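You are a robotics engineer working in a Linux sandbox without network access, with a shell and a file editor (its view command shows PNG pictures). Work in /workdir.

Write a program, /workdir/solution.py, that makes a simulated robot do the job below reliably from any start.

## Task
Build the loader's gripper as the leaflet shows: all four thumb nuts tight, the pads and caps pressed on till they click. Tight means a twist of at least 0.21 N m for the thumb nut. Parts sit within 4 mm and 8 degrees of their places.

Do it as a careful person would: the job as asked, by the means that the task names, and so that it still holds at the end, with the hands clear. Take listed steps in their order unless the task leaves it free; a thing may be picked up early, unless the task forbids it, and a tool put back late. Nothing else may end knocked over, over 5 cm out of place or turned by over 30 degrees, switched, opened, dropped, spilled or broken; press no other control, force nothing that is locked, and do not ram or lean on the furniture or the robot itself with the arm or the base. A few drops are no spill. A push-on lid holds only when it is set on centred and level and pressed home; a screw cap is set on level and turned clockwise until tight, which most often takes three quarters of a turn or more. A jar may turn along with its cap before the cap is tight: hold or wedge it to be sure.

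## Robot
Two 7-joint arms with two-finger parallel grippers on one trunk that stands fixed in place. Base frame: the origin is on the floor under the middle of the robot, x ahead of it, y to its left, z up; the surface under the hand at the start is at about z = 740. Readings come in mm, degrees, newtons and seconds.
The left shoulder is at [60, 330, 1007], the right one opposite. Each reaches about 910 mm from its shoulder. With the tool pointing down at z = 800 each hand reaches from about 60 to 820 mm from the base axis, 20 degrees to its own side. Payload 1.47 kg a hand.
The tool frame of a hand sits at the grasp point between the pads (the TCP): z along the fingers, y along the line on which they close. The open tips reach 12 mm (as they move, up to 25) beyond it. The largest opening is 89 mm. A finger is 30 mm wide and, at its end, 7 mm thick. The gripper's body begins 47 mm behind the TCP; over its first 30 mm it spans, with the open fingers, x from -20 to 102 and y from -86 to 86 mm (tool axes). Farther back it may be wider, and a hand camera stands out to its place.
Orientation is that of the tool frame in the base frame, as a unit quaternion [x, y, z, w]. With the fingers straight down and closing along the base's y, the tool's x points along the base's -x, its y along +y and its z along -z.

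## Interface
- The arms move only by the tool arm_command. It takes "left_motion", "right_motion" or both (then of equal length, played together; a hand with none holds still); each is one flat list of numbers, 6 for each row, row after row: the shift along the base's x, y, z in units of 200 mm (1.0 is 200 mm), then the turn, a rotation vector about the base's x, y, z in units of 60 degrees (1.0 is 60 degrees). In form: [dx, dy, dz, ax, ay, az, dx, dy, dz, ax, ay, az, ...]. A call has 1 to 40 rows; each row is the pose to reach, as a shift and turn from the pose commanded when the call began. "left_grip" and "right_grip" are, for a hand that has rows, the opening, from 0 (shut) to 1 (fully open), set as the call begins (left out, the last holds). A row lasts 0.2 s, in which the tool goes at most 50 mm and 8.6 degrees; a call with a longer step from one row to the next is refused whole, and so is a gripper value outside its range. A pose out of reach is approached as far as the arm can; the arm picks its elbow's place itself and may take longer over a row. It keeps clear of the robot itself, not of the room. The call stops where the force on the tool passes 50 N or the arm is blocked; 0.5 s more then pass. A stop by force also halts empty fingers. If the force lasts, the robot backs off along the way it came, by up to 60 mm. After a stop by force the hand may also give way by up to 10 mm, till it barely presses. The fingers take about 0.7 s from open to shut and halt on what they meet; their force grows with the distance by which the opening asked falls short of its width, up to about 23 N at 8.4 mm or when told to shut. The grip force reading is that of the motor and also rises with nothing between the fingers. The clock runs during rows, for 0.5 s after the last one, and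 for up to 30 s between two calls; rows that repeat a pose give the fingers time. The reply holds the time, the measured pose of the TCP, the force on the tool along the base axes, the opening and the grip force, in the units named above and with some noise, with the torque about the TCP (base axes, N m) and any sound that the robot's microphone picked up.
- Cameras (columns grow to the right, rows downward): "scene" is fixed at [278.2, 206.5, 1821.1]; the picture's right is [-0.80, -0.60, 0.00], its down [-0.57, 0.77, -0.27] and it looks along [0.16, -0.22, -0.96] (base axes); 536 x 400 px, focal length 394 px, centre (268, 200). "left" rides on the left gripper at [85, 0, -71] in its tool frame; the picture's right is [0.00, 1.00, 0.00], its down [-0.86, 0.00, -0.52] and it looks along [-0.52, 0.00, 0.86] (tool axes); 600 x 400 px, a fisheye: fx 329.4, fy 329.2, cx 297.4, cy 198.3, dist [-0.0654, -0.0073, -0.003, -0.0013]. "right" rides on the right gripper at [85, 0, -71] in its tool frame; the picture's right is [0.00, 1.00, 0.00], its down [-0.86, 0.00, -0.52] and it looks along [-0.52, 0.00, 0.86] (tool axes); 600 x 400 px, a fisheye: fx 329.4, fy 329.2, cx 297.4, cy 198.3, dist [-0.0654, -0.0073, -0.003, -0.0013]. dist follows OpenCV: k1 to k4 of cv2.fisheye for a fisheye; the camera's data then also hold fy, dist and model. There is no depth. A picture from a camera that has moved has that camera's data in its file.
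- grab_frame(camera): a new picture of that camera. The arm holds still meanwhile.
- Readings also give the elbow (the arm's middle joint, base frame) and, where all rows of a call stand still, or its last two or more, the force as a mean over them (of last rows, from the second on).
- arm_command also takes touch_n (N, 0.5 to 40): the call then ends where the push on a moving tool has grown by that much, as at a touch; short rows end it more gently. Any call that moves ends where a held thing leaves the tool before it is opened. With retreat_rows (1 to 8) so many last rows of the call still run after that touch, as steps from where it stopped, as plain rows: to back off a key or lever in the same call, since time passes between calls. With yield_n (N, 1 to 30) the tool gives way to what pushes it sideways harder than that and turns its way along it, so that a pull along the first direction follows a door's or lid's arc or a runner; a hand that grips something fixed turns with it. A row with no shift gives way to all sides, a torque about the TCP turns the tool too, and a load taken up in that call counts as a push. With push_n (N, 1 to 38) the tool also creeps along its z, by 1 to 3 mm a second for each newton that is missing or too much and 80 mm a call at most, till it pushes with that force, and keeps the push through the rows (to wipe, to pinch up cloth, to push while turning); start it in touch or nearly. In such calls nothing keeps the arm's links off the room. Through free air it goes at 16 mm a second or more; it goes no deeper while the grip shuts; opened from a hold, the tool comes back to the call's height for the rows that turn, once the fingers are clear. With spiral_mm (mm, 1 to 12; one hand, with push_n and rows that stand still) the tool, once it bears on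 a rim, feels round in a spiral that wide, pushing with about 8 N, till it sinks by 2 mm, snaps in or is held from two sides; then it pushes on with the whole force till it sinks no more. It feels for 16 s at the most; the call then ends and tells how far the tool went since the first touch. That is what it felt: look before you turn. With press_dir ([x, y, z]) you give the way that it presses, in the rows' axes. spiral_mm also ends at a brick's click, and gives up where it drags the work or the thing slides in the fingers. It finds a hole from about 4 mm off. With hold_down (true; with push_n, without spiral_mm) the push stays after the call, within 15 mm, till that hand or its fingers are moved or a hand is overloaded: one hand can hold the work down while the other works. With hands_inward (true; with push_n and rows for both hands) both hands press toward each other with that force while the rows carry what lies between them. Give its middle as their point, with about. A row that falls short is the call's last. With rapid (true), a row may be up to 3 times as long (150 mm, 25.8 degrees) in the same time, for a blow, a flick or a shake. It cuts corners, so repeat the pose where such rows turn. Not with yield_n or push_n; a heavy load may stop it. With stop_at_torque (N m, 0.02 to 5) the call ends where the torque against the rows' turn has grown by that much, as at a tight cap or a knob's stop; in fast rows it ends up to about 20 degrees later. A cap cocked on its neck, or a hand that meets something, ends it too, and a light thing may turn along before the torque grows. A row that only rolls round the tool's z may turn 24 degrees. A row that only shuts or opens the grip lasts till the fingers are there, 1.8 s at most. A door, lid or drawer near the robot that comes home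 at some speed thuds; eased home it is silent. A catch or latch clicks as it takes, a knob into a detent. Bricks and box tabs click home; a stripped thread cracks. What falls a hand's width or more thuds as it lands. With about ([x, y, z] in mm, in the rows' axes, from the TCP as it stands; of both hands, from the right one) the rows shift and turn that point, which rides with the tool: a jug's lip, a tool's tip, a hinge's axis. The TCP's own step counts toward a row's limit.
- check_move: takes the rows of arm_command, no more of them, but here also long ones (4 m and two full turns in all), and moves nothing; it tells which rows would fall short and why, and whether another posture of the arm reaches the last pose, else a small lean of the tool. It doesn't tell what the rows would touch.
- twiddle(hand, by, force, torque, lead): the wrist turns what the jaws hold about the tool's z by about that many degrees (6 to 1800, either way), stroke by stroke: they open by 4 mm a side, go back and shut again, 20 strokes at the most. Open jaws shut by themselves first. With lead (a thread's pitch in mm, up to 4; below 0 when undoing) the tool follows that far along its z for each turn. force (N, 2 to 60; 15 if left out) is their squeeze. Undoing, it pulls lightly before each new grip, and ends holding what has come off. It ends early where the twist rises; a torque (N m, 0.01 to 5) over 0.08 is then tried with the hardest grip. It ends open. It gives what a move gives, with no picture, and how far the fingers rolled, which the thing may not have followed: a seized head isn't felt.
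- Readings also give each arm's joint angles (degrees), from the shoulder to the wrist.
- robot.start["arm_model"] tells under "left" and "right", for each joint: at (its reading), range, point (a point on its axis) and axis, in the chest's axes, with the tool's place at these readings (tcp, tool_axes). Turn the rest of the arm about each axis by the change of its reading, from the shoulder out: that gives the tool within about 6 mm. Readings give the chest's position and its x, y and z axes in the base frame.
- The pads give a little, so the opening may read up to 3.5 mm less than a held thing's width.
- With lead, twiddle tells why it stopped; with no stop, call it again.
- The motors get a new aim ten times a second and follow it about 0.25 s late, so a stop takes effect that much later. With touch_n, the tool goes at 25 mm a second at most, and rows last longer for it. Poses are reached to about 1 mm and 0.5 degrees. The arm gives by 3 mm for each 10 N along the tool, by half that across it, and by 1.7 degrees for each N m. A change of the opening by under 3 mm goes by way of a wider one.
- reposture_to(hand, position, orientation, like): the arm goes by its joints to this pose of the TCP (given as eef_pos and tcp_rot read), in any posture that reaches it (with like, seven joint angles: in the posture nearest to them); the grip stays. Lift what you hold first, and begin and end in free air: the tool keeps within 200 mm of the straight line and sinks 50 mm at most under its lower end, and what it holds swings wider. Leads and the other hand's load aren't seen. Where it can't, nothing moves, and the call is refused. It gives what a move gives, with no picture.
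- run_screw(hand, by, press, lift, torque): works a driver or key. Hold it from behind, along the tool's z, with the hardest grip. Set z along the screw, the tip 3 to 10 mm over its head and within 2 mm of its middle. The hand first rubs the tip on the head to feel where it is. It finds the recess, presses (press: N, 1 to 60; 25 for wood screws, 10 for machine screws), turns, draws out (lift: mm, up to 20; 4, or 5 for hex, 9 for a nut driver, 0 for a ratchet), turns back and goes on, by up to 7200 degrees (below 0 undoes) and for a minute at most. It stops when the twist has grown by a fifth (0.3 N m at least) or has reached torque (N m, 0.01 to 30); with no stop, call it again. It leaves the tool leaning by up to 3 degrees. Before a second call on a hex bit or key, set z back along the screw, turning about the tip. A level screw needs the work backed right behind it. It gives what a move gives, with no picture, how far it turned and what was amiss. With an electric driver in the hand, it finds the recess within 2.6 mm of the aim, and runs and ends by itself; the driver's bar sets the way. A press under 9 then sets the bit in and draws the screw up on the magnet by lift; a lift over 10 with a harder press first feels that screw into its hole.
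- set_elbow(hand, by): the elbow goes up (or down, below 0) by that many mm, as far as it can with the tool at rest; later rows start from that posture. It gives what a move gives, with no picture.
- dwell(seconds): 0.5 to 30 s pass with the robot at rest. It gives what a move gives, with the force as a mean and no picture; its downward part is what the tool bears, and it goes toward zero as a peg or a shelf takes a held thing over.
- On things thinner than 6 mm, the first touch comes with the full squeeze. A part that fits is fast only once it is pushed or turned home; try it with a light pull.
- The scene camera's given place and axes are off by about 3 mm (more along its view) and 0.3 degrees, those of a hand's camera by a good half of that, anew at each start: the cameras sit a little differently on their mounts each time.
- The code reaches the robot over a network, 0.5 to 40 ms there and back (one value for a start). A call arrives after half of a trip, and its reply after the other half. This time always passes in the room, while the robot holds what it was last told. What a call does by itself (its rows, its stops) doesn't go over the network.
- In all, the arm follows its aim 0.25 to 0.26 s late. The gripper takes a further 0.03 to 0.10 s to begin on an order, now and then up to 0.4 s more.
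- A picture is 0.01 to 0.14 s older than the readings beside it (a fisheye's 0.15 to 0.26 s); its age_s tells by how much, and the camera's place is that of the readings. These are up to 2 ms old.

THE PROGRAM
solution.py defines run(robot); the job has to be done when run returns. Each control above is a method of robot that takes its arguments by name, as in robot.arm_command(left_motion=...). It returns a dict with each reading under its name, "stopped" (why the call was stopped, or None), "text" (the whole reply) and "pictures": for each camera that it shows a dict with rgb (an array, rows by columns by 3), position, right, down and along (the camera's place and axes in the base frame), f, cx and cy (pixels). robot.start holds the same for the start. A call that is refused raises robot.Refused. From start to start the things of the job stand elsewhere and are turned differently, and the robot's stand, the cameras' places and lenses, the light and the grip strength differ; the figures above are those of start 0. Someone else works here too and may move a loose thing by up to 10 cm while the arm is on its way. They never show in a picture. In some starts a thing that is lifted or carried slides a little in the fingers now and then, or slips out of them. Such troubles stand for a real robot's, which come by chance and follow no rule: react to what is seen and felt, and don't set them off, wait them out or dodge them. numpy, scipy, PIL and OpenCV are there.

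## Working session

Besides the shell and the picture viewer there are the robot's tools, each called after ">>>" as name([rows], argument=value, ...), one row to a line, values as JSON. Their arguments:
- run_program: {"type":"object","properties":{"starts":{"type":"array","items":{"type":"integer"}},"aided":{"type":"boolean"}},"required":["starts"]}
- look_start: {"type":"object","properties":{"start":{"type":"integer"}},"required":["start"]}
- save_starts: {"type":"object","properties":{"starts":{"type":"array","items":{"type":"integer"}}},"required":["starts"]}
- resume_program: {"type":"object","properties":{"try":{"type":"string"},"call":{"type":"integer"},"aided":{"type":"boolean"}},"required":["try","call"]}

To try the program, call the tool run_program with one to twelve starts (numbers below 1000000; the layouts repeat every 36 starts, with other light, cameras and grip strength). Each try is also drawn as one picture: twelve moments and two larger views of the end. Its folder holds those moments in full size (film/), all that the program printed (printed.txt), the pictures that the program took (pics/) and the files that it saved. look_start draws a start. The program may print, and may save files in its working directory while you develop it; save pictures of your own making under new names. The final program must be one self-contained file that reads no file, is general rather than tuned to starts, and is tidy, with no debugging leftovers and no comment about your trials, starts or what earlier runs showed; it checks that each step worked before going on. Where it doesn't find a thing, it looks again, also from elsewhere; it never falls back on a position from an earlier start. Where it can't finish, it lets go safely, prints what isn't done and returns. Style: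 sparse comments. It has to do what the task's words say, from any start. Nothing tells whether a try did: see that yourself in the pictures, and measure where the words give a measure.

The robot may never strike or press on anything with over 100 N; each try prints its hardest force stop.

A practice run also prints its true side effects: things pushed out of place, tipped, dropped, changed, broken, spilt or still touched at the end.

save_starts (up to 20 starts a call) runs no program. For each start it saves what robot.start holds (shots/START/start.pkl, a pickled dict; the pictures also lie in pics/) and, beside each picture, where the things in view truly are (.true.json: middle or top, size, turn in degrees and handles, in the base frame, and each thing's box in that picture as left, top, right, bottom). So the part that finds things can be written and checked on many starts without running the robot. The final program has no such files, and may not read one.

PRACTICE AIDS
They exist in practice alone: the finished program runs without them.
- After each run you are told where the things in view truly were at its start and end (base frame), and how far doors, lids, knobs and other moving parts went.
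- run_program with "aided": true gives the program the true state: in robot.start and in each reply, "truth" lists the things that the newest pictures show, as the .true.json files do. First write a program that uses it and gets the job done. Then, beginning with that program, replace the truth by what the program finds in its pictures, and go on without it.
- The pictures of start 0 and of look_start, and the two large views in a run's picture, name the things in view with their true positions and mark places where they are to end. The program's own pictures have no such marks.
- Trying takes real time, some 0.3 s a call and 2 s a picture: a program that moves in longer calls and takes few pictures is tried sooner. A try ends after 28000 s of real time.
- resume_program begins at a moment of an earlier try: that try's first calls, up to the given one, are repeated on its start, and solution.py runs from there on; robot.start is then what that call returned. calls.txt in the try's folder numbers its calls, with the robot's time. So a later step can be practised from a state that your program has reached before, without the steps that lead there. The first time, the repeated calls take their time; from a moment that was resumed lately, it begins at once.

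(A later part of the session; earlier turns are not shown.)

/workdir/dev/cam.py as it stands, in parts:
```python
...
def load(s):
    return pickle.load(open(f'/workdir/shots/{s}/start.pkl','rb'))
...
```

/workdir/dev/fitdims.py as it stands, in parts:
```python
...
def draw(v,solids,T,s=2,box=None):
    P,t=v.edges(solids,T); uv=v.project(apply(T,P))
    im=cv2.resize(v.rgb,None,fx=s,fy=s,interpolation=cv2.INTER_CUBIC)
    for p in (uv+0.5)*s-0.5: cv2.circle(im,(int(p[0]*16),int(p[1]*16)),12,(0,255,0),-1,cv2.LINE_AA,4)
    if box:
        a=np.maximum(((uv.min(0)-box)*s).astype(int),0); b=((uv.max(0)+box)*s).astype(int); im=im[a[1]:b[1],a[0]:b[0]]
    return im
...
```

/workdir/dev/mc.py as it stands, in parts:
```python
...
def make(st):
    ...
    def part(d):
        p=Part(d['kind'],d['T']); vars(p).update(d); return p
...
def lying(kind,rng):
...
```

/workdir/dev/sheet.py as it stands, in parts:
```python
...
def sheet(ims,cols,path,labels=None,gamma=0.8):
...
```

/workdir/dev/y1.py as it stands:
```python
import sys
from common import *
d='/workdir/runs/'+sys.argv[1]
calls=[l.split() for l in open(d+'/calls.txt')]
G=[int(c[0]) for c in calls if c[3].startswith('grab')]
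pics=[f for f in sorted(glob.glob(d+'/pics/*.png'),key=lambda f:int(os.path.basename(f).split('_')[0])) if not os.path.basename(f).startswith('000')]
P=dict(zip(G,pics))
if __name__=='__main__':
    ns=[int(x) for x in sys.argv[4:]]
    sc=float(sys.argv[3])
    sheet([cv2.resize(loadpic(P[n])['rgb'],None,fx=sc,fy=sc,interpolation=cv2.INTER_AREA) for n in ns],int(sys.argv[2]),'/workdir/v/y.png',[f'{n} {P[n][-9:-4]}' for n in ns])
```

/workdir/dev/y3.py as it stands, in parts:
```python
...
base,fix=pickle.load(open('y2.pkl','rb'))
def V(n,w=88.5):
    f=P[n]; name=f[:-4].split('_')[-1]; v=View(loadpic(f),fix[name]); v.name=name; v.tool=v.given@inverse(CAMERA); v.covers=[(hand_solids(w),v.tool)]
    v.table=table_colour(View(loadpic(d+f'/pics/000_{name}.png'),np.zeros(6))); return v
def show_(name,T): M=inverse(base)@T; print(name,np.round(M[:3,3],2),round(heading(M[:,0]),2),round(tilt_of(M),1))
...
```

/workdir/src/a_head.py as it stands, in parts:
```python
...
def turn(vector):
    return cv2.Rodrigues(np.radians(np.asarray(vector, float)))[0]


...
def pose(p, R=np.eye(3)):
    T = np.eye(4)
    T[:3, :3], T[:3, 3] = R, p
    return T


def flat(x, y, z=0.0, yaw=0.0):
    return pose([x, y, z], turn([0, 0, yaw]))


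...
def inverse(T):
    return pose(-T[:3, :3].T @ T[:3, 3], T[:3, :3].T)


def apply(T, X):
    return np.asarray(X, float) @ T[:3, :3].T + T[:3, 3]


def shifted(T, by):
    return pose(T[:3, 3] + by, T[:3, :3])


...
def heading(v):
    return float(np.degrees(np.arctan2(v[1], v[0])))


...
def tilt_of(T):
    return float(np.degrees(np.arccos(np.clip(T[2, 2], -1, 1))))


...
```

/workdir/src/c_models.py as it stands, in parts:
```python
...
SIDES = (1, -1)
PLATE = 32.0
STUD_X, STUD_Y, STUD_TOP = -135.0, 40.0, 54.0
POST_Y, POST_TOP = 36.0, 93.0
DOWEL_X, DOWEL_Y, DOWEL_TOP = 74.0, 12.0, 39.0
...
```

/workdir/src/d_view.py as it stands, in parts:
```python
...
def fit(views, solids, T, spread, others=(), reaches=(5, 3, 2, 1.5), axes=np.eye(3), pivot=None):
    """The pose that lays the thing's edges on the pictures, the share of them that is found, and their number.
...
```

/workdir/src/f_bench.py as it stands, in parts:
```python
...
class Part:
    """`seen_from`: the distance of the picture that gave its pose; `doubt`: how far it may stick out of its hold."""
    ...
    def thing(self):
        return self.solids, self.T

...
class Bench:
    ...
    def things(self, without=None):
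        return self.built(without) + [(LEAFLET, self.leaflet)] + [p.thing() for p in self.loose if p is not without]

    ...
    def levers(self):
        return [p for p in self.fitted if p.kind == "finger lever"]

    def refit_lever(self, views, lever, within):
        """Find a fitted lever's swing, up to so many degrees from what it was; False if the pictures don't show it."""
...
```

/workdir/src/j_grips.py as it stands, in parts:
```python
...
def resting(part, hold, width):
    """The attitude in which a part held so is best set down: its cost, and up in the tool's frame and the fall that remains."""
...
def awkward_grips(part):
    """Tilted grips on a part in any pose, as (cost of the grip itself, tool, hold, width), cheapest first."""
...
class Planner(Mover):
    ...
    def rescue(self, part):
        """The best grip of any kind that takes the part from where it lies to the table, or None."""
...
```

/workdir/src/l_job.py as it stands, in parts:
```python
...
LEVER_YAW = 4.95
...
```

View /workdir/v/y.png

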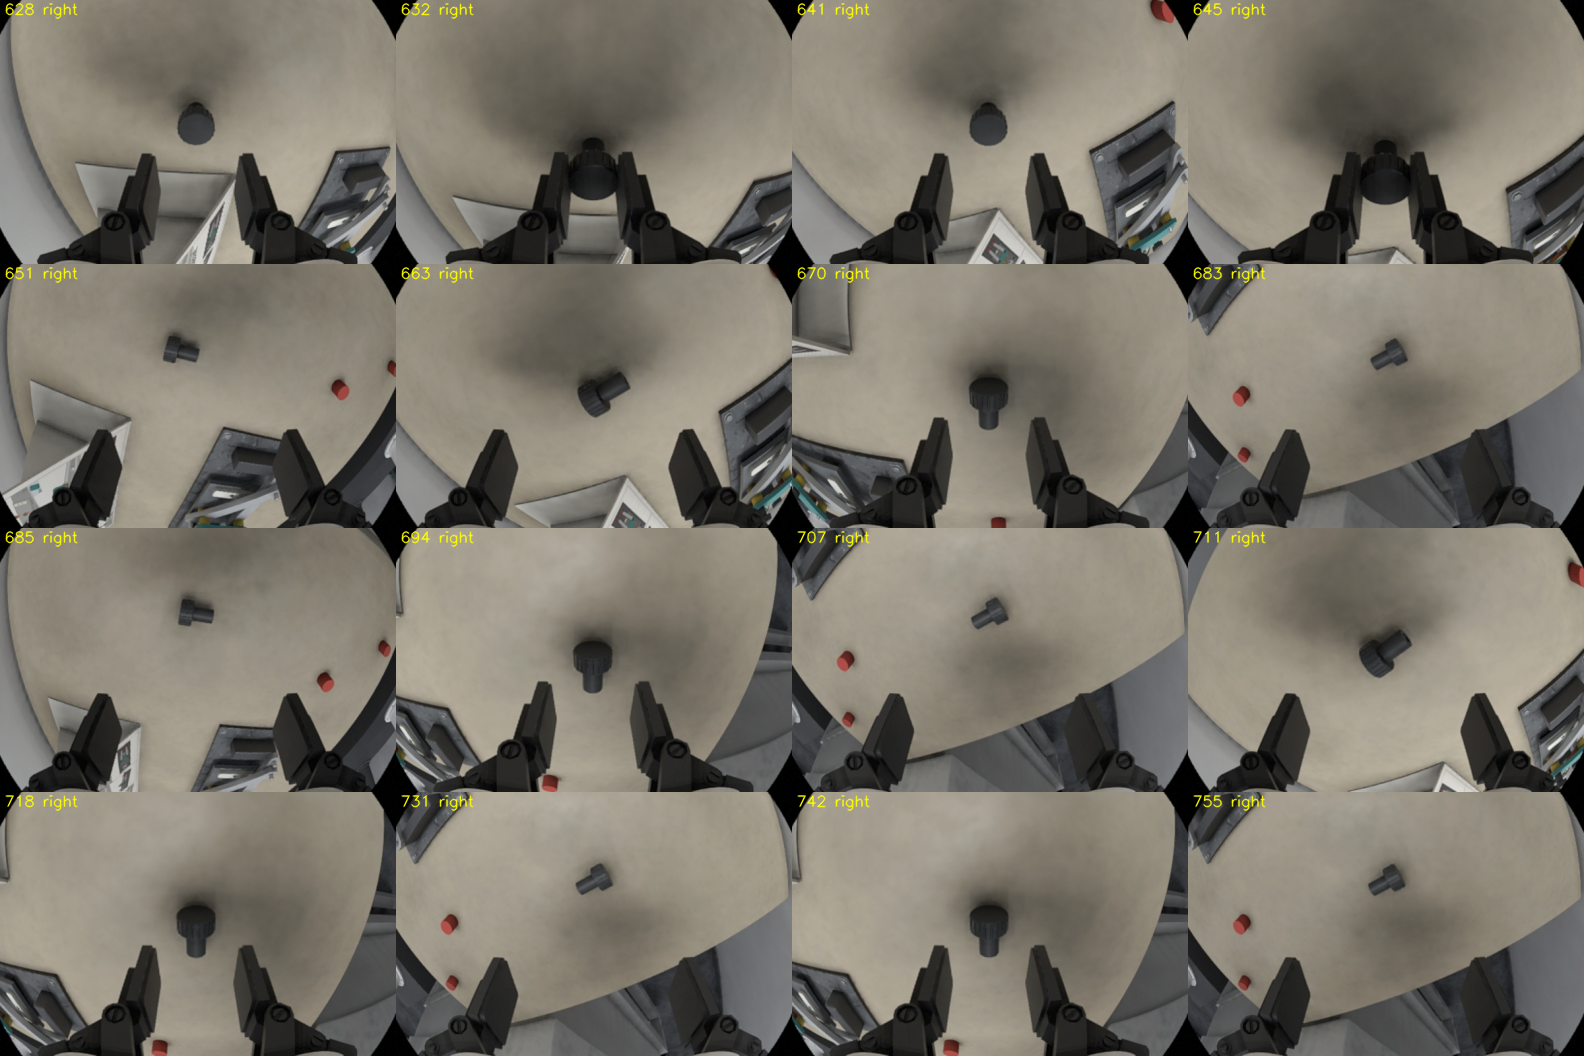

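```bash
cd /workdir/dev; cat mc.py; cat dry.py | head -120; cat ../src/i_mover.py
```

```text
# kinematic dry runs from recorded surveys: mc.py plain LAYOUT... | moved SEED... | fallen SEED...
from dry import *
def make(st):
    R=Rob(None); R.want=0
    def part(d):
        p=Part(d['kind'],d['T']); vars(p).update(d); return p
    J=R.job=Dry.__new__(Dry); J.robot,J.readings,J.failed,J.rng=R,dict(st['readings']),[],np.random.default_rng(1)
    B=J.bench=Bench.__new__(Bench); B.base,B.leaflet=st['base'],st['leaflet']
    B.loose,B.fitted,B.pictures,B.misleading,B.last_seen=[part(d) for d in st['loose']],[part(d) for d in st['fitted']],[],[],None
    J.hands=[]; J.all=B.loose+B.fitted
    for d in st['hands']:
        h=Hand.__new__(Hand); vars(h).update(d); h.robot,h.readings=R,J.readings; J.hands.append(h)
    for h in J.hands:
        J.readings.update(R.set(h,h.angles())); h.aim=h.tool()
    return J,B,R
def save(J):
    b=J.bench; f=lambda p:{k:v for k,v in vars(p).items() if k not in('solids','kit')}
    return pickle.loads(pickle.dumps(dict(base=b.base,leaflet=b.leaflet,loose=[f(p) for p in b.loose],fitted=[f(p) for p in b.fitted],readings=J.readings,
        hands=[{k:v for k,v in vars(h).items() if k not in('robot','readings')} for h in J.hands])))
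def report(tag,t0):
    seen=[]; [seen.append(o) for o in OUT if o not in seen and not o.startswith('swing')]
    print(tag,f'{tm.process_time()-t0:.0f}s',seen[:24],flush=True)
def lying(kind,rng):
    from scipy.spatial import ConvexHull
    S=SHAPES[kind]; C=corners_of(S); H=ConvexHull(C); c=middle(S[:1])
    if kind=='thumb nut': c=np.array([0,0,24.])
    if kind=='flanged bush': c=np.array([0,0,8.])
    for _ in range(999):
        i=rng.choice(len(H.equations)); n=H.equations[i,:3]; on=C[np.abs(C@n+H.equations[i,3])<0.3]; R=turn(turning(n,-UP)) if n[2]<0.9999 else turn([180,0,0])
        Q=np.float32((on@R.T)[:,:2]); hull=cv2.convexHull(Q); margin=cv2.pointPolygonTest(hull,tuple(map(float,(R@c)[:2])),True)
        if margin>(0.3 if S[0].round_as else 4): break
    T=flat(0,0,0,rng.uniform(0,360))@pose([0,0,0],R); T=shifted(T,[0,0,TABLE-apply(T,C)[:,2].min()]-apply(T,middle(S))*[1,1,0])
    return flipped(S,T) if KIT[kind].reversible and T[2,2]<-0.1 else T
def clear(part,B): return gap(apply(part.T,skin(part.solids,2))+UP,B.obstacles(part))
def case(mode,seed):
    rng=np.random.default_rng(seed); k,n=rng.integers(36),rng.integers(19)
    J,B,R=make(pickle.load(open(f'/tmp/steps{k}.pkl','rb'))[n]); step=J.steps()[n]; J.rng=rng
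    parts=[p for p in B.loose if p.kind==step.kind]; part=parts[rng.integers(len(parts))]; T0=part.T
    for p in parts:
        if p is not part: p.spare=True
    L=lying(part.kind,rng) if mode=='fallen' else None
    for _ in range(500):
        a=rng.uniform(0,6.28); d=np.array([np.cos(a),np.sin(a),0])
        if mode=='moved':
            part.T=shifted(T0,d*rng.uniform(60,100)); need=8
        else:
            f=rng.uniform(); p=(T0[:3,3]*f+step.seat()[:3,3]*(1-f))*[1,1,0]; part.T=shifted(L,p); need=0
            if clear(part,B)<0: 
                part.T=shifted(L,p+d*rng.uniform(60,130))
                if clear(part,B)<0: continue
                d=np.array([np.cos(a*7),np.sin(a*7),0])
            for s in range(int(rng.exponential(35))):
                old=part.T; part.T=shifted(old,2*d)
                if clear(part,B)<0: part.T=shifted(old,-d*rng.exponential(6)*(rng.uniform()<.7)); break
        if clear(part,B)>=need and B.on_table(apply(part.T,corners_of(part.solids)),10).all(): break
    return J,B,R,part,step,f'{mode} {seed} L{k} n{n} {part.kind} {part.centre().round()[:2]} fix{apply(inverse(B.base),part.centre()).round()[:2]} tilt{tilt_of(part.T):.0f}'
if __name__=='__main__':
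  mode=sys.argv[1]
  for k in map(int,sys.argv[2:]):
    OUT.clear(); t0=tm.process_time()
    if mode=='plain':
        J,B,R=make(pickle.load(open(f'/workdir/dev/layouts/{k}.pkl','rb'))); states=[]; tag=f'{k}'
        try:
            for step in J.steps(): states.append(save(J)); J.mount(step)
            J.withdraw(); pickle.dump(states,open(f'/tmp/steps{k}.pkl','wb'))
        except Exception: tag+=' FAIL'; OUT.append(traceback.format_exc()[-500:])
        report(tag,t0)
    else:
        J,B,R,part,step,tag=case(mode,k)
        choose=J.choose; J.choose=lambda parts,seat: choose([p for p in parts if not hasattr(p,'spare')] or parts,seat)
        try:
            _,g,f=J.choose([part],step.seat())
            if g is not None and f is None and abs(apply(inverse(B.base),part.centre())[0])<420: print('easy',tag,flush=True); continue
            J.mount(step); tag='ok '+tag
        except Trouble as e: tag='FAIL '+tag; OUT.append(str(e))
        except Exception: tag='CRASH '+tag; OUT.append(traceback.format_exc()[-500:])
        report(tag,t0)
# kinematic dry run of the whole job without pictures: dry.py START...
from common import *
from push import pushsim
import common, time as tm, traceback
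G=vars(common)
class Rob:
    class Refused(Exception): pass
    def __init__(s,d): s.start=d; s.calls=0; s.rows=0
    def set(s,h,q,w=None):
        T=h.forward(q)[0]; n=h.name
        r={'stopped':None,n+'_eef_pos':T[:3,3].tolist(),n+'_tcp_rot':Rotation.from_matrix(T[:3,:3]).as_quat().tolist(),n+'_joint angles':list(q)}
        if w is not None: r[n+'_gripper_width']=w
        s.calls+=1
        return r
    def reposture_to(s,hand,position,orientation,like): return s.set(s.job.hands[hand=='right'],np.array(like))
    def twiddle(s,hand,**k):
        h=s.job.hands[hand=='right']; r=s.set(h,h.angles(),36); r['stopped']='twist'; return r
    def arm_command(s,**k):
        n='left' if 'left_motion' in k else 'right'; h=s.job.hands[n=='right']
        rows=np.reshape(k[n+'_motion'],(-1,6))*[200,200,200,60,60,60]; q=h.angles(); T0=h.tool(); prev=T0
        assert len(rows)<=40
        for row in rows:
            T=moved(T0,row,T0[:3,3]); d=offset(prev,T); prev=T; s.rows+=1
            assert np.linalg.norm(d[:3])<=50 and np.linalg.norm(d[3:])<=8.6,('long row',d)
            q2=h.refine(T,q)
            if q2 is None or (q2<h.limits[:,0]).any() or (q2>h.limits[:,1]).any(): OUT.append(f'SHORT {n[0]} {T[:3,3].round()} slack {h.slack(T):.0f} {None if q2 is None else q2.round()}')
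            if q2 is not None: q=q2
            if T[2,3]>1250: OUT.append('HIGH')
            if s.job.elbow_room(h,q)<-3: OUT.append(f'ELBOW {s.job.elbow_room(h,q):.0f}')
        w=None
        if n+'_grip' in k: w=max(k[n+'_grip']*89,s.want)
        return s.set(h,q,w)
class Dry(Job):
    def close_on(s,hand,T,opening,width,slack):
        s.robot.want=width-2; super().close_on(hand,T,opening,width,slack); s.robot.want=0
    def sink(s,hand,S,marks,by,touch): hand.line(s.holding_at(hand,S))
    def press(s,*a): pass
    def hunt(s,kind):
        B=s.bench; B.loose+=[p for p in s.all if p.kind==kind and p not in B.loose+B.fitted and all(h.load is not p for h in s.hands)]
        for p in B.loose: p.doubt=0
    def shove(s,part):
        if not (r:=super().shove(part)): return r
        hand,T,shift,end=r; rng=s.rng
        real=pushsim(part,shifted(T,np.r_[rng.normal(0,1.2,2),0]),shift,rng.uniform(.35,.9),rng.uniform(1,1.7),s.bench.things(part))
        OUT.append(f'shove {part.kind} {hand.name[0]} {np.linalg.norm(shift):.0f}mm {part.T[:2,3].round()}->{real[:2,3].round()} {angle_between(real,part.T):.0f}/{angle_between(end,part.T):.0f}deg')
        return hand,T,shift,real
    def set_down(s,hand,finishers=()):
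        part=hand.load; a=part.T[:2,3].round(); t=180-tilt_of(hand.aim); super().set_down(hand,finishers)
        OUT.append(f'{part.kind}:{hand.name[0]}{t:.0f}deg {a}->{part.T[:2,3].round()}')
    def carry(s,hand,goal):
        r=super().carry(hand,goal)
        if not r: OUT.append(f'swing {hand.load.kind}')
        return r
class V:
    def __init__(s,h): s.tool=h.tool(); s.name=h.name; s.covers=[]
Hand.look=lambda h: V(h)
def fake():
    G['fit']=lambda views,solids,T,*a,**k: Fit(T,1.0,100)
    Bench.study=lambda b,*a: list(b.loose); Bench.turned_over=lambda *a: False; Bench.seated=lambda *a: True; Bench.refit_lever=lambda *a: True
def _note(*a):
    if a[0]=='TROUBLE': OUT.append('TROUBLE '+str(a[1]))
    if a[0]=='choose' and a[5]>8: OUT.append(f'{a[1]} cost {a[5]:.0f}')
G['note']=_note
OUT=[]
def setup(s):
    d=load(s); R=Rob(d); R.want=0; J=R.job=Dry(R); J.lost=None
    B=J.bench=Bench.__new__(Bench); B.base,B.leaflet,L=pickle.load(open(f'/tmp/bench{s}.pkl','rb')); B.loose=[]; B.fitted=[]; B.pictures=[]; B.misleading=[]; B.last_seen=None
    return J,B,R,L
fake()
if __name__=='__main__':
  for s in map(int,sys.argv[1:]):
    J,B,R,L=setup(s); OUT.clear(); t0=tm.process_time()
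    try:
        for hand in sorted(J.hands,key=lambda h:h.side*h.aim[1,3]):
            v=J.round_fixture(hand)
            if len(v)<4: OUT.append(f'{hand.name} {len(v)} views')
        B.loose=[Part(*x) for x in L]
        if B.missing(): OUT.append(f'missing {B.missing()}')
        J.build()
    except Exception: OUT.append(traceback.format_exc()[-700:])
    seen=[]; [seen.append(o) for o in OUT if o not in seen]
    print(s,B.base[:2,3].round(),f'{tm.process_time()-t0:.0f}s calls {R.calls} rows {R.rows}',seen[:14],flush=True)


# ---------------------------------------------------------------- moving about

def upward(T):
    """The steepest way up on which the jaws slide off what is between them."""
    return unit(UP - T[2, 1] * T[:3, 1])


class Mover:
    def __init__(self, robot):
        self.robot, self.readings = robot, dict(robot.start)
        self.hands = [Hand(robot, self.readings, name) for name in ("left", "right")]
        self.bench = None

    def other(self, hand):
        return self.hands[hand is self.hands[0]]

    def elbow_room(self, hand, q):
        balls = hand.limbs(q)
        return min(gap(balls, self.bench.upright() + self.bench.built(), 80), balls[:, 2].min() - TABLE - 45) - LIMB

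    def posture(self, hand, poses, margin=3.0):
        """Joint angles for the first pose, with the elbow tucked in as far as any of them demands; or None."""
        for tuck in (0, 25, -25, 50, -50):
            qs = [hand.joints(T, tuck, margin) for T in poses]
            if not tuck and any(q is None for q in qs):
                break
            if all(q is not None and self.elbow_room(hand, q) > 0 for q in qs):
                return qs[0]
        return None

    def lowest(self, hand, T, relief, least):
        """The height from which hand and load clear everything, at this place and in this attitude."""
        X = hand.skin()
        for most in (150, np.inf):
            T = raised(T, min(most, relief.lift(apply(hand.leaned(T), X), least)))
        return T[2, 3]

    def route(self, hand, goal):
        """Postures to swing through: the lowest way on which hand and arm stay clear."""
        relief, X, now = Relief(self.bench.obstacles(hand.load)), hand.skin(), hand.angles()
        other, room = [self.other(hand).thing()], min(0, self.elbow_room(hand, now) - 1)
        ends = hand.aim, self.off_walls(goal, X)
        heights = [max(T[2, 3], self.lowest(hand, T, relief, 48) + 3) for T in ends]

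        def free(q):
            P = apply(hand.forward(q)[0], X)
            return relief.lift(P, 48) < 4 and self.elbow_room(hand, q) > room and gap(P, other, 10) >= 10

        for detour in (None, "in front", "elbow in"):
            for floor in np.arange(min(heights), max(1130, min(heights) + 1), 20):
                first, last = (hand.leaned(raised(T, max(z, floor) - T[2, 3])) for T, z in zip(ends, heights))
                a, b = hand.refine(first, now), self.posture(hand, [last, hand.leaned(goal)], 1)
                if b is None:
                    break
                qs = [now if a is None else a, b]
                if detour == "in front":
                    via = hand.joints(aimed(420, 200 * hand.side, floor, 180))
                    qs[1:1] = [np.r_[via[:6], q[6]] for q in qs]
                if detour == "elbow in":
                    qs[1:1] = [hand.refine(T, q + np.array([-1, 0, 1, 0, 0, 0, 0]) * (40 - q[2])) for T, q in zip((first, last), qs)]
                if all(q is not None for q in qs) and all(free(q) for a, b in zip(qs, qs[1:]) for q in hand.between(a, b)[1:]):
                    return first, qs
        raise NoWay(f"the {hand.name} arm has no free way")

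    def rise(self, hand, T):
        """Go up to T; a load that doesn't come along is left where it is."""
        reply = hand.line(T, step=20)
        if hand.load and (reply["stopped"] or np.linalg.norm(hand.read("contact_force")) > 12):
            part, hand.load = hand.load, None
            hand.grip(hand.width + 12)
            raise Dropped(f"the {part.kind} holds fast")
        hand.unhindered(reply)

    def swing_over(self, hand, goal):
        first, qs = self.route(hand, goal)
        if first[2, 3] > hand.aim[2, 3] + 3:
            self.rise(hand, first)
        for a, b in zip(qs, qs[1:]):
            for q in np.linspace(a, b, int(abs(b[0] - a[0]) / 65) + 2)[1:]:
                hand.swing(q)

    def carry(self, hand, goal):
        """Take the load over the goal, gently and no higher than need be; False if the arm has to swing for it."""
        a, b = hand.angles(), self.posture(hand, [hand.leaned(T) for T in (self.off_walls(goal, hand.skin()), goal)], 1)
        if b is None or b[2] or abs(a[2]) > 12:
            return False
        relief = Relief(self.bench.obstacles(hand.load), 12 + hand.load.doubt)
        # The wrist turns first: rows that turn it far would draw the elbow outward.
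        turned = np.r_[a[:6], b[6]] if abs(b[6] - a[6]) > 30 else a
        qs = hand.between(turned, b, 0.7)
        way = [hand.forward(q)[0] for q in qs]
        z = np.array([self.lowest(hand, T, relief, 22 + hand.load.doubt) for T in way])
        z[0] = max(hand.aim[2, 3], *(self.lowest(hand, hand.forward(q)[0], relief, 22) for q in hand.between(a, turned)))
        z[-1] = max(z[-1], goal[2, 3])
        along = np.r_[0, np.cumsum([apart(A[:3, 3], B[:3, 3]) + angle_between(A, B) for A, B in zip(way, way[1:])])]
        z = (z - np.maximum(np.abs(along - along[:, None]) - 15, 0)).max(1)
        way = [hand.leaned(raised(T, height - T[2, 3]), 3) for T, height in zip(way, z)]
        qs = hand.follow(way[::3] + way[-1:], turned)
        if z.max() > 1000 or min((self.elbow_room(hand, q) for q in qs), default=-1) < 0:
            return False
        self.rise(hand, hand.leaned(raised(hand.aim, z[0] - hand.aim[2, 3]), 3))
        if turned is not a:
            hand.swing(qs[0])
        hand.glide([hand.aim] + way[1:])
        return True

    def off_walls(self, T, X):
        """T, drawn back till these points of the tool are well clear of the side walls."""
        along = apply(inverse(self.bench.base) @ T, X)[:, 0]
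        return shifted(T, self.bench.base[:3, 0] * (max(0, LEFT_WALL + 30 - along.min()) - max(0, along.max() + 30 - RIGHT_WALL)))

    def disengage(self, hand, X, least):
        """Rise over the things on the bench and draw back from the walls, as far as these points of the tool need."""
        relief, T = Relief(self.bench.things(hand.load)), self.off_walls(hand.aim, X)
        lift = max(relief.lift(apply(M, X), least) for M in (hand.aim, T))
        if lift > 0:
            self.rise(hand, hand.leaned(raised(hand.aim, lift + 3)))
        if apart(T[:3, 3], hand.aim[:3, 3]) > 1:
            hand.unhindered(hand.line(self.off_walls(hand.aim, X)))

    def leave_wall(self, hand):
        if gap(apply(hand.aim, hand.skin()), [(WALLS, self.bench.base)], 28) < 28:
            self.disengage(hand, hand.skin(), 22)

    def travel(self, hand, goal):
        if not self.other(hand).parked:
            self.park(self.other(hand))
        hand.parked = False
        self.leave_wall(hand)
        if not (hand.load and self.carry(hand, goal)):
            self.swing_over(hand, goal)
        if hand.aim[2, 3] > goal[2, 3] + 1 or apart(hand.aim[:3, 3], goal[:3, 3]) > 3:
            hand.unhindered(hand.line(hand.leaned(goal, 3), step=20))

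    def park(self, hand):
        self.leave_wall(hand)
        self.swing_over(hand, hand.home)
        hand.parked = True

    def spread(self, hand, opening):
        """Set the empty fingers' opening, after rising to where there is room for that."""
        if abs(hand.opening() - opening) > 2:
            self.disengage(hand, np.vstack([hand_skin(round(opening)), hand.skin()]), 48)
            hand.grip(opening)

    def viewpoint(self, hand, p, yaw, pitch=0.0, back=0.0):
        """A pose over p, clear of everything, that this hand can take at about this yaw; or None."""
        relief = Relief(self.bench.obstacles(), 24)
        for more in (0, 20, -20, 45, -45):
            T = aimed(*p, yaw + more, pitch)
            T = shifted(T, back * unit(T[:3, 0] * [1, 1, 0]))
            for inward in (0, 50, 100):
                M = shifted(T, inward * unit(np.r_[self.bench.base[:2, 3] - [150, 0] - p[:2], 0]))
                lift = max(0.0, self.lowest(hand, M, relief, 60) - M[2, 3])
                if lift < 90 and self.posture(hand, [hand.leaned(raised(M, lift))], 8) is not None:
                    return raised(M, lift)
        return None
```

```bash
cd /workdir/dev; ls /tmp/steps*.pkl 2>/dev/null | wc -l; cat > y6.py <<'E'
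from mc import *
st=pickle.load(open('/tmp/steps12.pkl','rb'))[14]
def lie(p,yaw):
    L=lying('thumb nut',np.random.default_rng(3))
    while not 60<tilt_of(L)<120: L=lying('thumb nut',np.random.default_rng(np.random.randint(1000)))
    L=flat(0,0,0,yaw-heading(L[:,2]))@L
    return shifted(L,np.r_[p,0])
for p in ((667,-436),(687,-361),(500,-436)):
  for yaw in range(0,360,45):
    J,B,R=make(st); part=[q for q in B.loose if q.kind=='thumb nut'][0]
    part.T=lie(p,yaw); g=J.rescue(part)
    if g:
        c,up,low=resting(part,g.hold,g.width)
        print(p,yaw,round(tilt_of(part.T)),g.hand.name,'cost',round(g.cost,1),'tool tilt',round(180-tilt_of(g.tool)),'rest cost',round(c,1),'ends at',round(np.degrees(np.arccos(up@g.hold[:3,2]))))
    else: print(p,yaw,None)
A=awkward_grips(part)
for c,T,hold,w in A[:400:20]:
    r,up,low=resting(part,hold,w); print(round(c,1),round(180-tilt_of(T)),round(r,1),round(np.degrees(np.arccos(up@hold[:3,2]))),w)
E
OMP_NUM_THREADS=1 python3 y6.py
```

```text
36
(667, -436) 0 74 right cost 3.9 tool tilt 15 rest cost 0.0 ends at 0
(667, -436) 45 90 right cost 6.6 tool tilt 30 rest cost 0.0 ends at 0
(667, -436) 90 90 right cost 5.5 tool tilt 30 rest cost 0.0 ends at 0
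(667, -436) 135 74 right cost 4.0 tool tilt 15 rest cost 0.0 ends at 0
(667, -436) 180 90 right cost 9.6 tool tilt 45 rest cost 0.0 ends at 0
(667, -436) 225 74 right cost 3.9 tool tilt 15 rest cost 0.0 ends at 0
(667, -436) 270 90 right cost 5.5 tool tilt 30 rest cost 0.0 ends at 0
(667, -436) 315 90 right cost 16.7 tool tilt 0 rest cost 14.0 ends at 90
(687, -361) 0 90 right cost 16.7 tool tilt 0 rest cost 14.0 ends at 90
(687, -361) 45 74 right cost 6.7 tool tilt 16 rest cost 0.0 ends at 0
(687, -361) 90 90 right cost 5.5 tool tilt 30 rest cost 0.0 ends at 0
(687, -361) 135 74 right cost 3.9 tool tilt 15 rest cost 0.0 ends at 0
(687, -361) 180 74 right cost 6.6 tool tilt 16 rest cost 0.0 ends at 0
(687, -361) 225 74 right cost 3.9 tool tilt 15 rest cost 0.0 ends at 0
(687, -361) 270 90 right cost 5.5 tool tilt 30 rest cost 0.0 ends at 0
(687, -361) 315 90 right cost 16.7 tool tilt 0 rest cost 14.0 ends at 90
(500, -436) 0 90 right cost 5.5 tool tilt 30 rest cost 0.0 ends at 0
(500, -436) 45 90 right cost 5.5 tool tilt 30 rest cost 0.0 ends at 0
(500, -436) 90 90 right cost 5.5 tool tilt 30 rest cost 0.0 ends at 0
(500, -436) 135 90 right cost 6.7 tool tilt 30 rest cost 0.0 ends at 0
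(500, -436) 180 90 right cost 9.3 tool tilt 30 rest cost 0.0 ends at 0
(500, -436) 225 74 right cost 3.9 tool tilt 15 rest cost 0.0 ends at 0
(500, -436) 270 74 right cost 3.9 tool tilt 15 rest cost 0.0 ends at 0
(500, -436) 315 90 right cost 5.5 tool tilt 30 rest cost 0.0 ends at 0
4.5 30 0.0 0 28
7.4 30 0.0 0 28
9.1 60 0.0 0 28
10.5 32 0.0 0 28
12.3 45 0.0 0 28
13.9 60 0.0 0 28
16.1 32 0.0 0 28
16.4 0 14.0 90 35.4
17.0 15 14.0 90 28
17.2 8 14.0 90 35.4
17.4 5 14.0 90 35.4
17.7 15 14.0 90 35.4
17.9 5 14.0 90 28
18.1 15 14.0 90 35.4
18.2 5 14.0 90 35.4
18.4 5 14.0 90 35.4
18.5 30 14.0 90 28
18.6 5 14.0 90 28
18.7 22 14.3 88 28
18.9 22 14.0 90 35.4
```

```bash
cd /workdir/dev; cat > y7.py <<'E'
from y3 import *
QUIET[0]=False
B=Bench.__new__(Bench); B.base=base; st=pickle.load(open('layouts/12.pkl','rb')); B.leaflet=st['leaflet']; B.loose=[]
B.fitted=[Part('slide rail',base@flat(DOWEL_X,0,PLATE,90)),Part('air cylinder',base@flat(STUD_X,0,PLATE))]+[Part('thumb nut',base@flat(STUD_X,s*STUD_Y,44)) for s in SIDES]+[Part('flanged bush',base@flat(0,s*POST_Y,PLATE)) for s in SIDES]+[Part('finger lever',base@flat(0,s*POST_Y,42,-s*LEVER_YAW)) for s in SIDES]
vs=[V(n) for n in (248,250,252,254)]
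for lever in B.levers():
    if not B.refit_lever(vs,lever,4): B.refit_lever(vs,lever,50)
lever=B.levers()[0]
hs=[fit(vs,lever.solids,base@flat(0,POST_Y,42+z,a)@pose([0,0,0],turn([0,-t,0])),(1,1,2,3,3,3),B.things(lever),(6,4,2,1.5),pivot=lever.T[:3,3]) for a in range(-50,51,4) for t,z in ((0,0),(5,1))]
for h in sorted(hs,key=merit)[-3:]: show_('free',h.T); print(h.support,h.count,apply(inverse(base)@h.T,[150,0,0]))
sheet([draw(vs[1],[p.thing() for p in B.levers()],1.5),draw(vs[1],[(lever.solids,h.T)],1.5)],2,'/workdir/v/y.png')
E
OMP_NUM_THREADS=1 python3 y7.py; for k in "toggle link" "cover plate" "finger lever" "slide rail" "air cylinder"; do grep -h "^SEAT $k" ../runs/02[0-9]*/log.txt ../runs/030*/log.txt 2>/dev/null | awk -v k="$k" '{n++; if ($4>1.2) m++} END{print k,n,m}'; done; grep -h "^hold" -B0 ../runs/02[3-9]*/log.txt | wc -l
```

```text
lever [-0.02, 36.42] -1.14 0.21
lever [0.83, 36.98] -39.91 0.39
lever [0.96, -35.05] 0.2 0.77
free [ 0.97 36.1  43.34] -40.02 7.2
0.46875691413879395 1059 [115.51586762 -60.09126892  54.58703964]
free [ 0.51 36.39 43.06] -41.78 5.0
0.48501935601234436 1072 [112.24492324 -63.44848172  49.88096677]
free [ 0.89 35.48 43.89] -41.61 9.1
0.848402202129364 1071 [112.3492763  -63.51118845  60.57142466]
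toggle link 118 19
cover plate 60 13
finger lever 177 73
slide rail 97 42
air cylinder 58 8
1301
```

View /workdir/v/y.png

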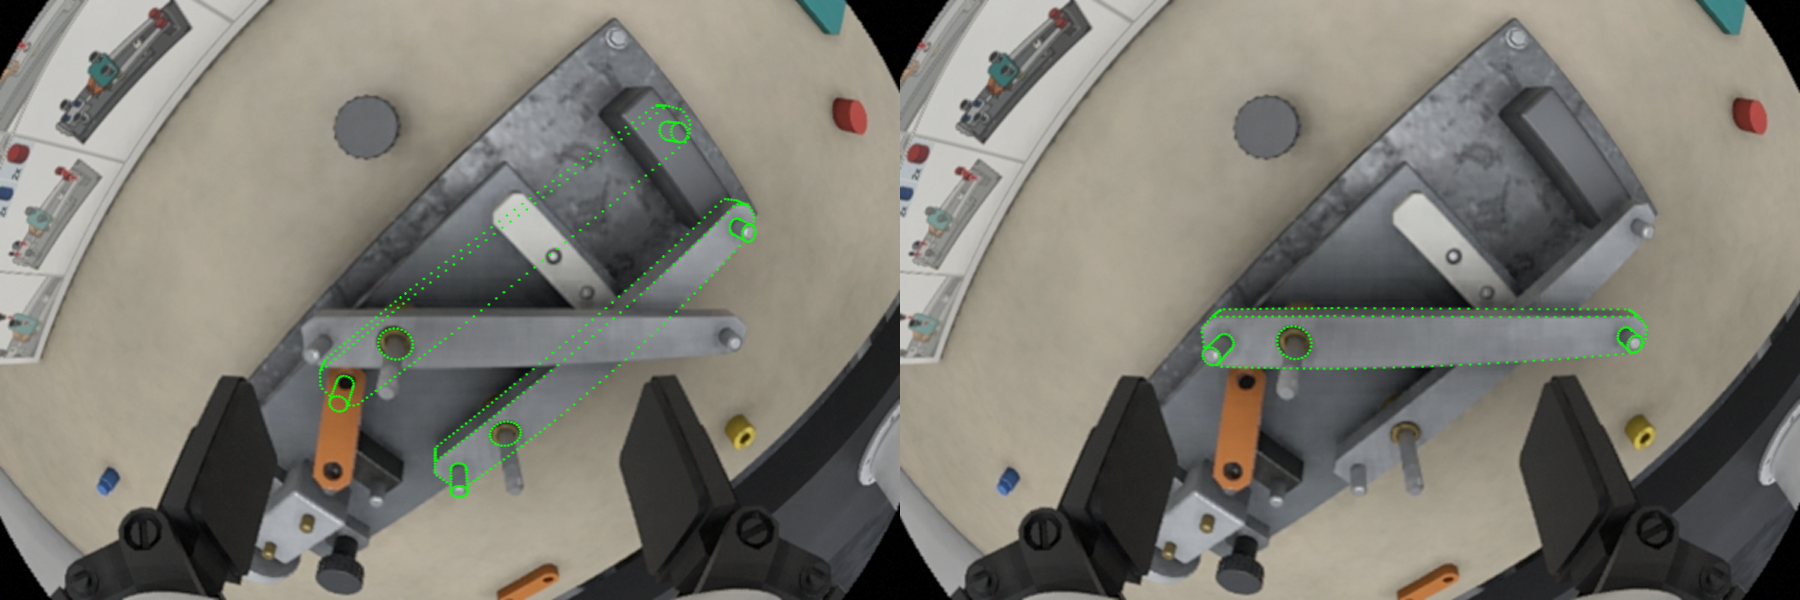

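```bash
cd /workdir/dev; cat edit.py; grep -n "^def circle" -A4 ../src/*.py; grep -n "^def offset" -A4 ../src/*.py; cat resume.sh; cat devlog.py; cat build.sh; ls ../runs | grep -E "^0(2[3-9]|30)" | tr '\n' ' '; grep -m3 -B8 "^hold" ../runs/023*/log.txt | head -24 | cut -c1-200
```

```text
def edit(f,*pairs):
    s=open('/workdir/src/'+f).read()
    for a,b in zip(pairs[::2],pairs[1::2]):
        assert s.count(a)==1,(f,a,s.count(a))
        s=s.replace(a,b)
    open('/workdir/src/'+f,'w').write(s)
../src/b_solid.py:5:def circle(x, y, r, n):
../src/b_solid.py-6-    a = np.arange(n) * 2 * np.pi / n
../src/b_solid.py-7-    return np.c_[x + r * np.cos(a), y + r * np.sin(a)]
../src/b_solid.py-8-
../src/b_solid.py-9-
../src/a_head.py:58:def offset(A, B):
../src/a_head.py-59-    """The shift and turn, in the base's axes, that take pose A to pose B."""
../src/a_head.py-60-    return np.r_[B[:3, 3] - A[:3, 3], turn_vector(B[:3, :3] @ A[:3, :3].T)]
../src/a_head.py-61-
../src/a_head.py-62-
#!/bin/bash
# resume.sh run call extra.py : extra.py defines go(job)
cd /workdir
d=$(ls -d runs/$1*); f=$d/state/$(printf %04d $2).pkl
{ cat $3; echo; echo "import base64"; echo "STATE = pickle.loads(base64.b64decode('$(base64 -w0 $f)'))"; echo "def run(robot):"; echo "    go(restore(robot, STATE))"; } > /tmp/extra.py
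dev/build.sh dev /tmp/extra.py; echo $d


import pickle, os
LOG = open('log.txt', 'w')
VIEWS = []
T0 = time.time()
NCALL = [0]
def note(*a):
    print(*[np.round(x, 2).tolist() if isinstance(x, np.ndarray) else (round(x, 2) if isinstance(x, float) else x) for x in a], file=LOG, flush=True)
def log_call(hand, control, arguments, reply):
    NCALL[0] += 1
    h = hand.name
    a = {k: (np.round(np.array(v[-6:]) * [200, 200, 200, 60, 60, 60], 1).tolist(), len(v) // 6) if k.endswith('motion') else (round(v, 2) if isinstance(v, float) else v) for k, v in arguments.items() if k not in ('like', 'orientation', 'position', 'hand')}
    extra = {k: v for k, v in reply.items() if not (k.startswith(('left_', 'right_', 'chest')) or k in ('t', 'text', 'pictures', 'stopped', 'truth') or 'joints allow' in k or k.startswith('stopped'))}
    note(f'  #{NCALL[0]} t={reply.get("t")}', h[0], control[:4], a, '->', reply.get(h + '_eef_pos'), 'F', reply.get(h + '_contact_force'), 'M', reply.get(h + '_torque'), 'w', reply.get(h + '_gripper_width'), 'j3/7', [reply[h + '_joint angles'][i] for i in (2, 6)] if h + '_joint angles' in reply else '', (reply.get('stopped') or '').replace('the force on the tool changed by as much as was asked', 'TOUCH')[:200], extra or '')
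def log_view(view, reply):
    NCALL[0] += 1
    view.n = NCALL[0]
    note(f'  #{NCALL[0]} look', view.name, view.tool[:3, 3])
    VIEWS.append(dict(n=view.n, name=view.name, tool=view.tool, truth=reply.get('truth')))
    pickle.dump(VIEWS, open('views.pkl', 'wb'))
def show(view, things, tag):
    s = 2
    im = cv2.resize((255 * (view.rgb / 255.) ** .8).astype(np.uint8), None, fx=s, fy=s, interpolation=cv2.INTER_CUBIC)
    for k, (solids, T) in enumerate(things):
        P, t = view.edges(solids, T, [x for j, x in enumerate(things) if j != k])
        for p in (view.project(apply(T, P)) + .5) * s - .5: cv2.circle(im, (int(p[0] * 16), int(p[1] * 16)), 9, (0, 255, 0) if k == 0 else (255, 0, 255), -1, cv2.LINE_AA, 4)
    cv2.imwrite(f'dbg_{getattr(view, "n", 0):03d}_{tag.replace(" ", "_")}.jpg', im[:, :, ::-1])

def _part(p):
    return {k: v for k, v in vars(p).items() if k not in ('solids', 'kit')}
def _view(v):
    d = {k: x for k, x in vars(v).items() if k not in ('rgb', 'tone', 'covers')}
    d['jpg'] = cv2.imencode('.png', v.rgb)[1].tobytes()
    return d
def checkpoint(job, tag):
    b = job.bench
    state = dict(base=b.base, leaflet=b.leaflet, loose=[_part(p) for p in b.loose], fitted=[_part(p) for p in b.fitted],
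        pictures=[_view(v) for v in b.pictures], last_seen=b.last_seen,
        hands=[{k: (_part(v) if isinstance(v, Part) else v) for k, v in vars(h).items() if k not in ('robot', 'readings')} for h in job.hands],
        readings={k: v for k, v in job.readings.items() if k not in ('pictures', 'truth')}, n=NCALL[0], tag=tag)
    os.makedirs('state', exist_ok=True)
    pickle.dump(state, open(f'state/{NCALL[0]:04d}.pkl', 'wb'))
    note('==', NCALL[0], tag, 'real', time.time() - T0, 'cpu', time.process_time())
def restore(robot, state):
    def part(d):
        p = Part(d['kind'], d['T']); vars(p).update(d); return p
    def view(d):
        v = View.__new__(View); vars(v).update(d)
        v.rgb = cv2.imdecode(np.frombuffer(d['jpg'], np.uint8), 1)
        v.tone = cv2.GaussianBlur(np.sqrt(v.rgb.astype(np.float32) + 8), (0, 0), 0.7)
        v.covers = [(hand_solids(88.5), v.tool)]
        return v
    job = Job.__new__(Job); job.robot, job.readings, job.failed = robot, dict(state['readings']), []
    job.bench = b = Bench.__new__(Bench); b.base, b.leaflet = state['base'], state['leaflet']
    b.loose, b.fitted = [part(d) for d in state['loose']], [part(d) for d in state['fitted']]
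    b.pictures, b.last_seen, b.misleading = [view(d) for d in state['pictures']], state['last_seen'], []
    job.hands = []
    for d in state['hands']:
        h = Hand.__new__(Hand); vars(h).update(d); h.robot, h.readings = robot, job.readings
        if h.load: h.load = part(h.load)
        job.hands.append(h)
    NCALL[0] = state['n']
    return job
_run = run
def run(robot):
    try:
        _run(robot)
    except Exception:
        import traceback
        note(traceback.format_exc())
        raise
    finally:
        note('END real', time.time() - T0, 'cpu', time.process_time())
#!/bin/bash
# build.sh final | dev [extra.py]
cd /workdir
if [ "$1" = final ]; then cat src/*.py | grep -v '#DEV' > solution.py; else cat src/*.py dev/devlog.py $2 > solution.py; fi
python3 -c "import ast;ast.parse(open('solution.py').read())" && wc -l solution.py
023_start1119 023_start1481 023_start1842 023_start2204 023_start2566 023_start2930 023_start3295 023_start3660 023_start397 023_start4019 023_start4365 023_start758 027_start2930 027_start5000 027_start5001 027_start5002 027_start5003 027_start5011 027_start5018 027_start7049 028_start9033 028_start9035 029_start5001 029_start5003 029_start9006 029_start9008 029_start9014 029_start9018 029_start9019 029_start9028 029_start9032 029_start9050 030_start9018 ../runs/023_start1119/log.txt-  #21 t=65.4 r arm_ {'right_grip': 0.38, 'right_motion': ([0.0, 0.0, 0.0, 0.0, 0.0, 0.0], 1)} -> [502.4, -20.9, 904.8] F [-0.2, 0.0, 0.5] M [0.01, 0.01, 0.03] w 34.0 j3/7
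../runs/023_start1119/log.txt-  #22 t=69.7 r repo {} -> [394.6, -49.4, 824.8] F [-0.5, -0.4, 0.3] M [-0.02, 0.01, -0.01] w 34.0 j3/7 [2.2, -11.6]  
../runs/023_start1119/log.txt-  #23 look right [394.09, -49.51, 824.65]
../runs/023_start1119/log.txt-pre slide rail [394.17, -49.91, 740.0] [-0.17, -0.44, 0.0] 52.26
../runs/023_start1119/log.txt-  #24 t=71.9 r arm_ {'right_motion': ([-0.2, -0.4, -16.0, -0.0, 0.0, 0.1], 1)} -> [394.7, -49.6, 809.7] F [-0.4, -0.6, 0.0] M [-0.01, 0.0, -0.01] w 34.0 j3/7 [2.3, -11.5]
../runs/023_start1119/log.txt-  #25 t=74.2 r arm_ {'touch_n': 4, 'right_motion': ([0.0, 0.0, -42.0, 0.0, 0.0, 0.0], 9)} -> [394.2, -50.0, 766.5] F [0.1, -1.0, 0.0] M [-0.01, 0.03, 0.01] w 34.0 j3/7 [2
../runs/023_start1119/log.txt-  #26 t=75.4 r arm_ {'right_grip': 0.0, 'right_motion': ([0.0, 0.0, 0.0, 0.0, 0.0, 0.0], 1)} -> [393.9, -49.9, 767.7] F [-0.2, 0.1, 1.3] M [-0.01, 0.02, 0.03] w 18.0 j3/7
../runs/023_start1119/log.txt-  #27 look right [393.43, -50.15, 767.15]
../runs/023_start1119/log.txt:hold [0.7, 0.02, 27.15] [0.0, 0.0, 27.1] [0.24, 0.1, -0.06] 0.79
--
../runs/023_start1119/log.txt-  #44 t=112.5 r repo {} -> [299.8, -330.0, 1060.1] F [-0.1, -1.0, -0.2] M [0.03, 0.0, 0.02] w 88.6 j3/7 [0.0, 0.2]  
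../runs/023_start1119/log.txt-  #45 t=115.1 l repo {} -> [653.5, 438.2, 836.3] F [-0.1, -0.1, 1.0] M [-0.03, -0.02, -0.02] w 51.8 j3/7 [-0.8, 8.0]  
../runs/023_start1119/log.txt-  #46 look left [653.66, 438.08, 837.18]
../runs/023_start1119/log.txt-pre air cylinder [643.6, 436.2, 740.0] [-0.09, 1.48, 0.0] 18.66
../runs/023_start1119/log.txt-  #47 t=117.4 l arm_ {'left_motion': ([-0.1, 1.5, -16.0, -0.0, 0.0, 0.1], 1)} -> [652.3, 439.6, 820.9] F [-0.3, -0.8, 0.3] M [-0.01, -0.01, -0.02] w 51.8 j3/7 [-0.8, 7.8]
../runs/023_start1119/log.txt-  #48 t=119.8 l arm_ {'touch_n': 4, 'left_motion': ([0.0, 0.0, -42.0, -0.0, 0.0, 0.0], 9)} -> [653.2, 439.4, 778.9] F [-0.5, -0.5, -0.7] M [0.01, 0.03, 0.02] w 51.8 j3/7 
../runs/023_start1119/log.txt-  #49 t=120.9 l arm_ {'left_grip': 0.0, 'left_motion': ([0.0, 0.0, 0.0, 0.0, 0.0, 0.0], 1)} -> [652.7, 439.5, 778.6] F [-0.4, 0.9, -0.6] M [-0.1, -0.04, -0.01] w 36.2 j3/
../runs/023_start1119/log.txt-  #50 look left [653.02, 439.48, 778.85]
../runs/023_start1119/log.txt:hold [-10.37, 0.35, 38.8] [-10.0, 0.0, 38.56] [0.06, -0.24, 0.0] 0.71
--
../runs/023_start1119/log.txt-  #69 t=172.6 r repo {} -> [421.0, -209.6, 845.6] F [-0.3, -0.4, 0.2] M [0.02, 0.01, 0.01] w 43.5 j3/7 [1.6, 108.2]  
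../runs/023_start1119/log.txt-  #70 look right [420.18, -209.72, 845.44]
../runs/023_start1119/log.txt-pre thumb nut [420.93, -210.02, 740.0] [0.15, -0.27, 0.0] 0.0
../runs/023_start1119/log.txt-over thumb nut [28, -44]
```

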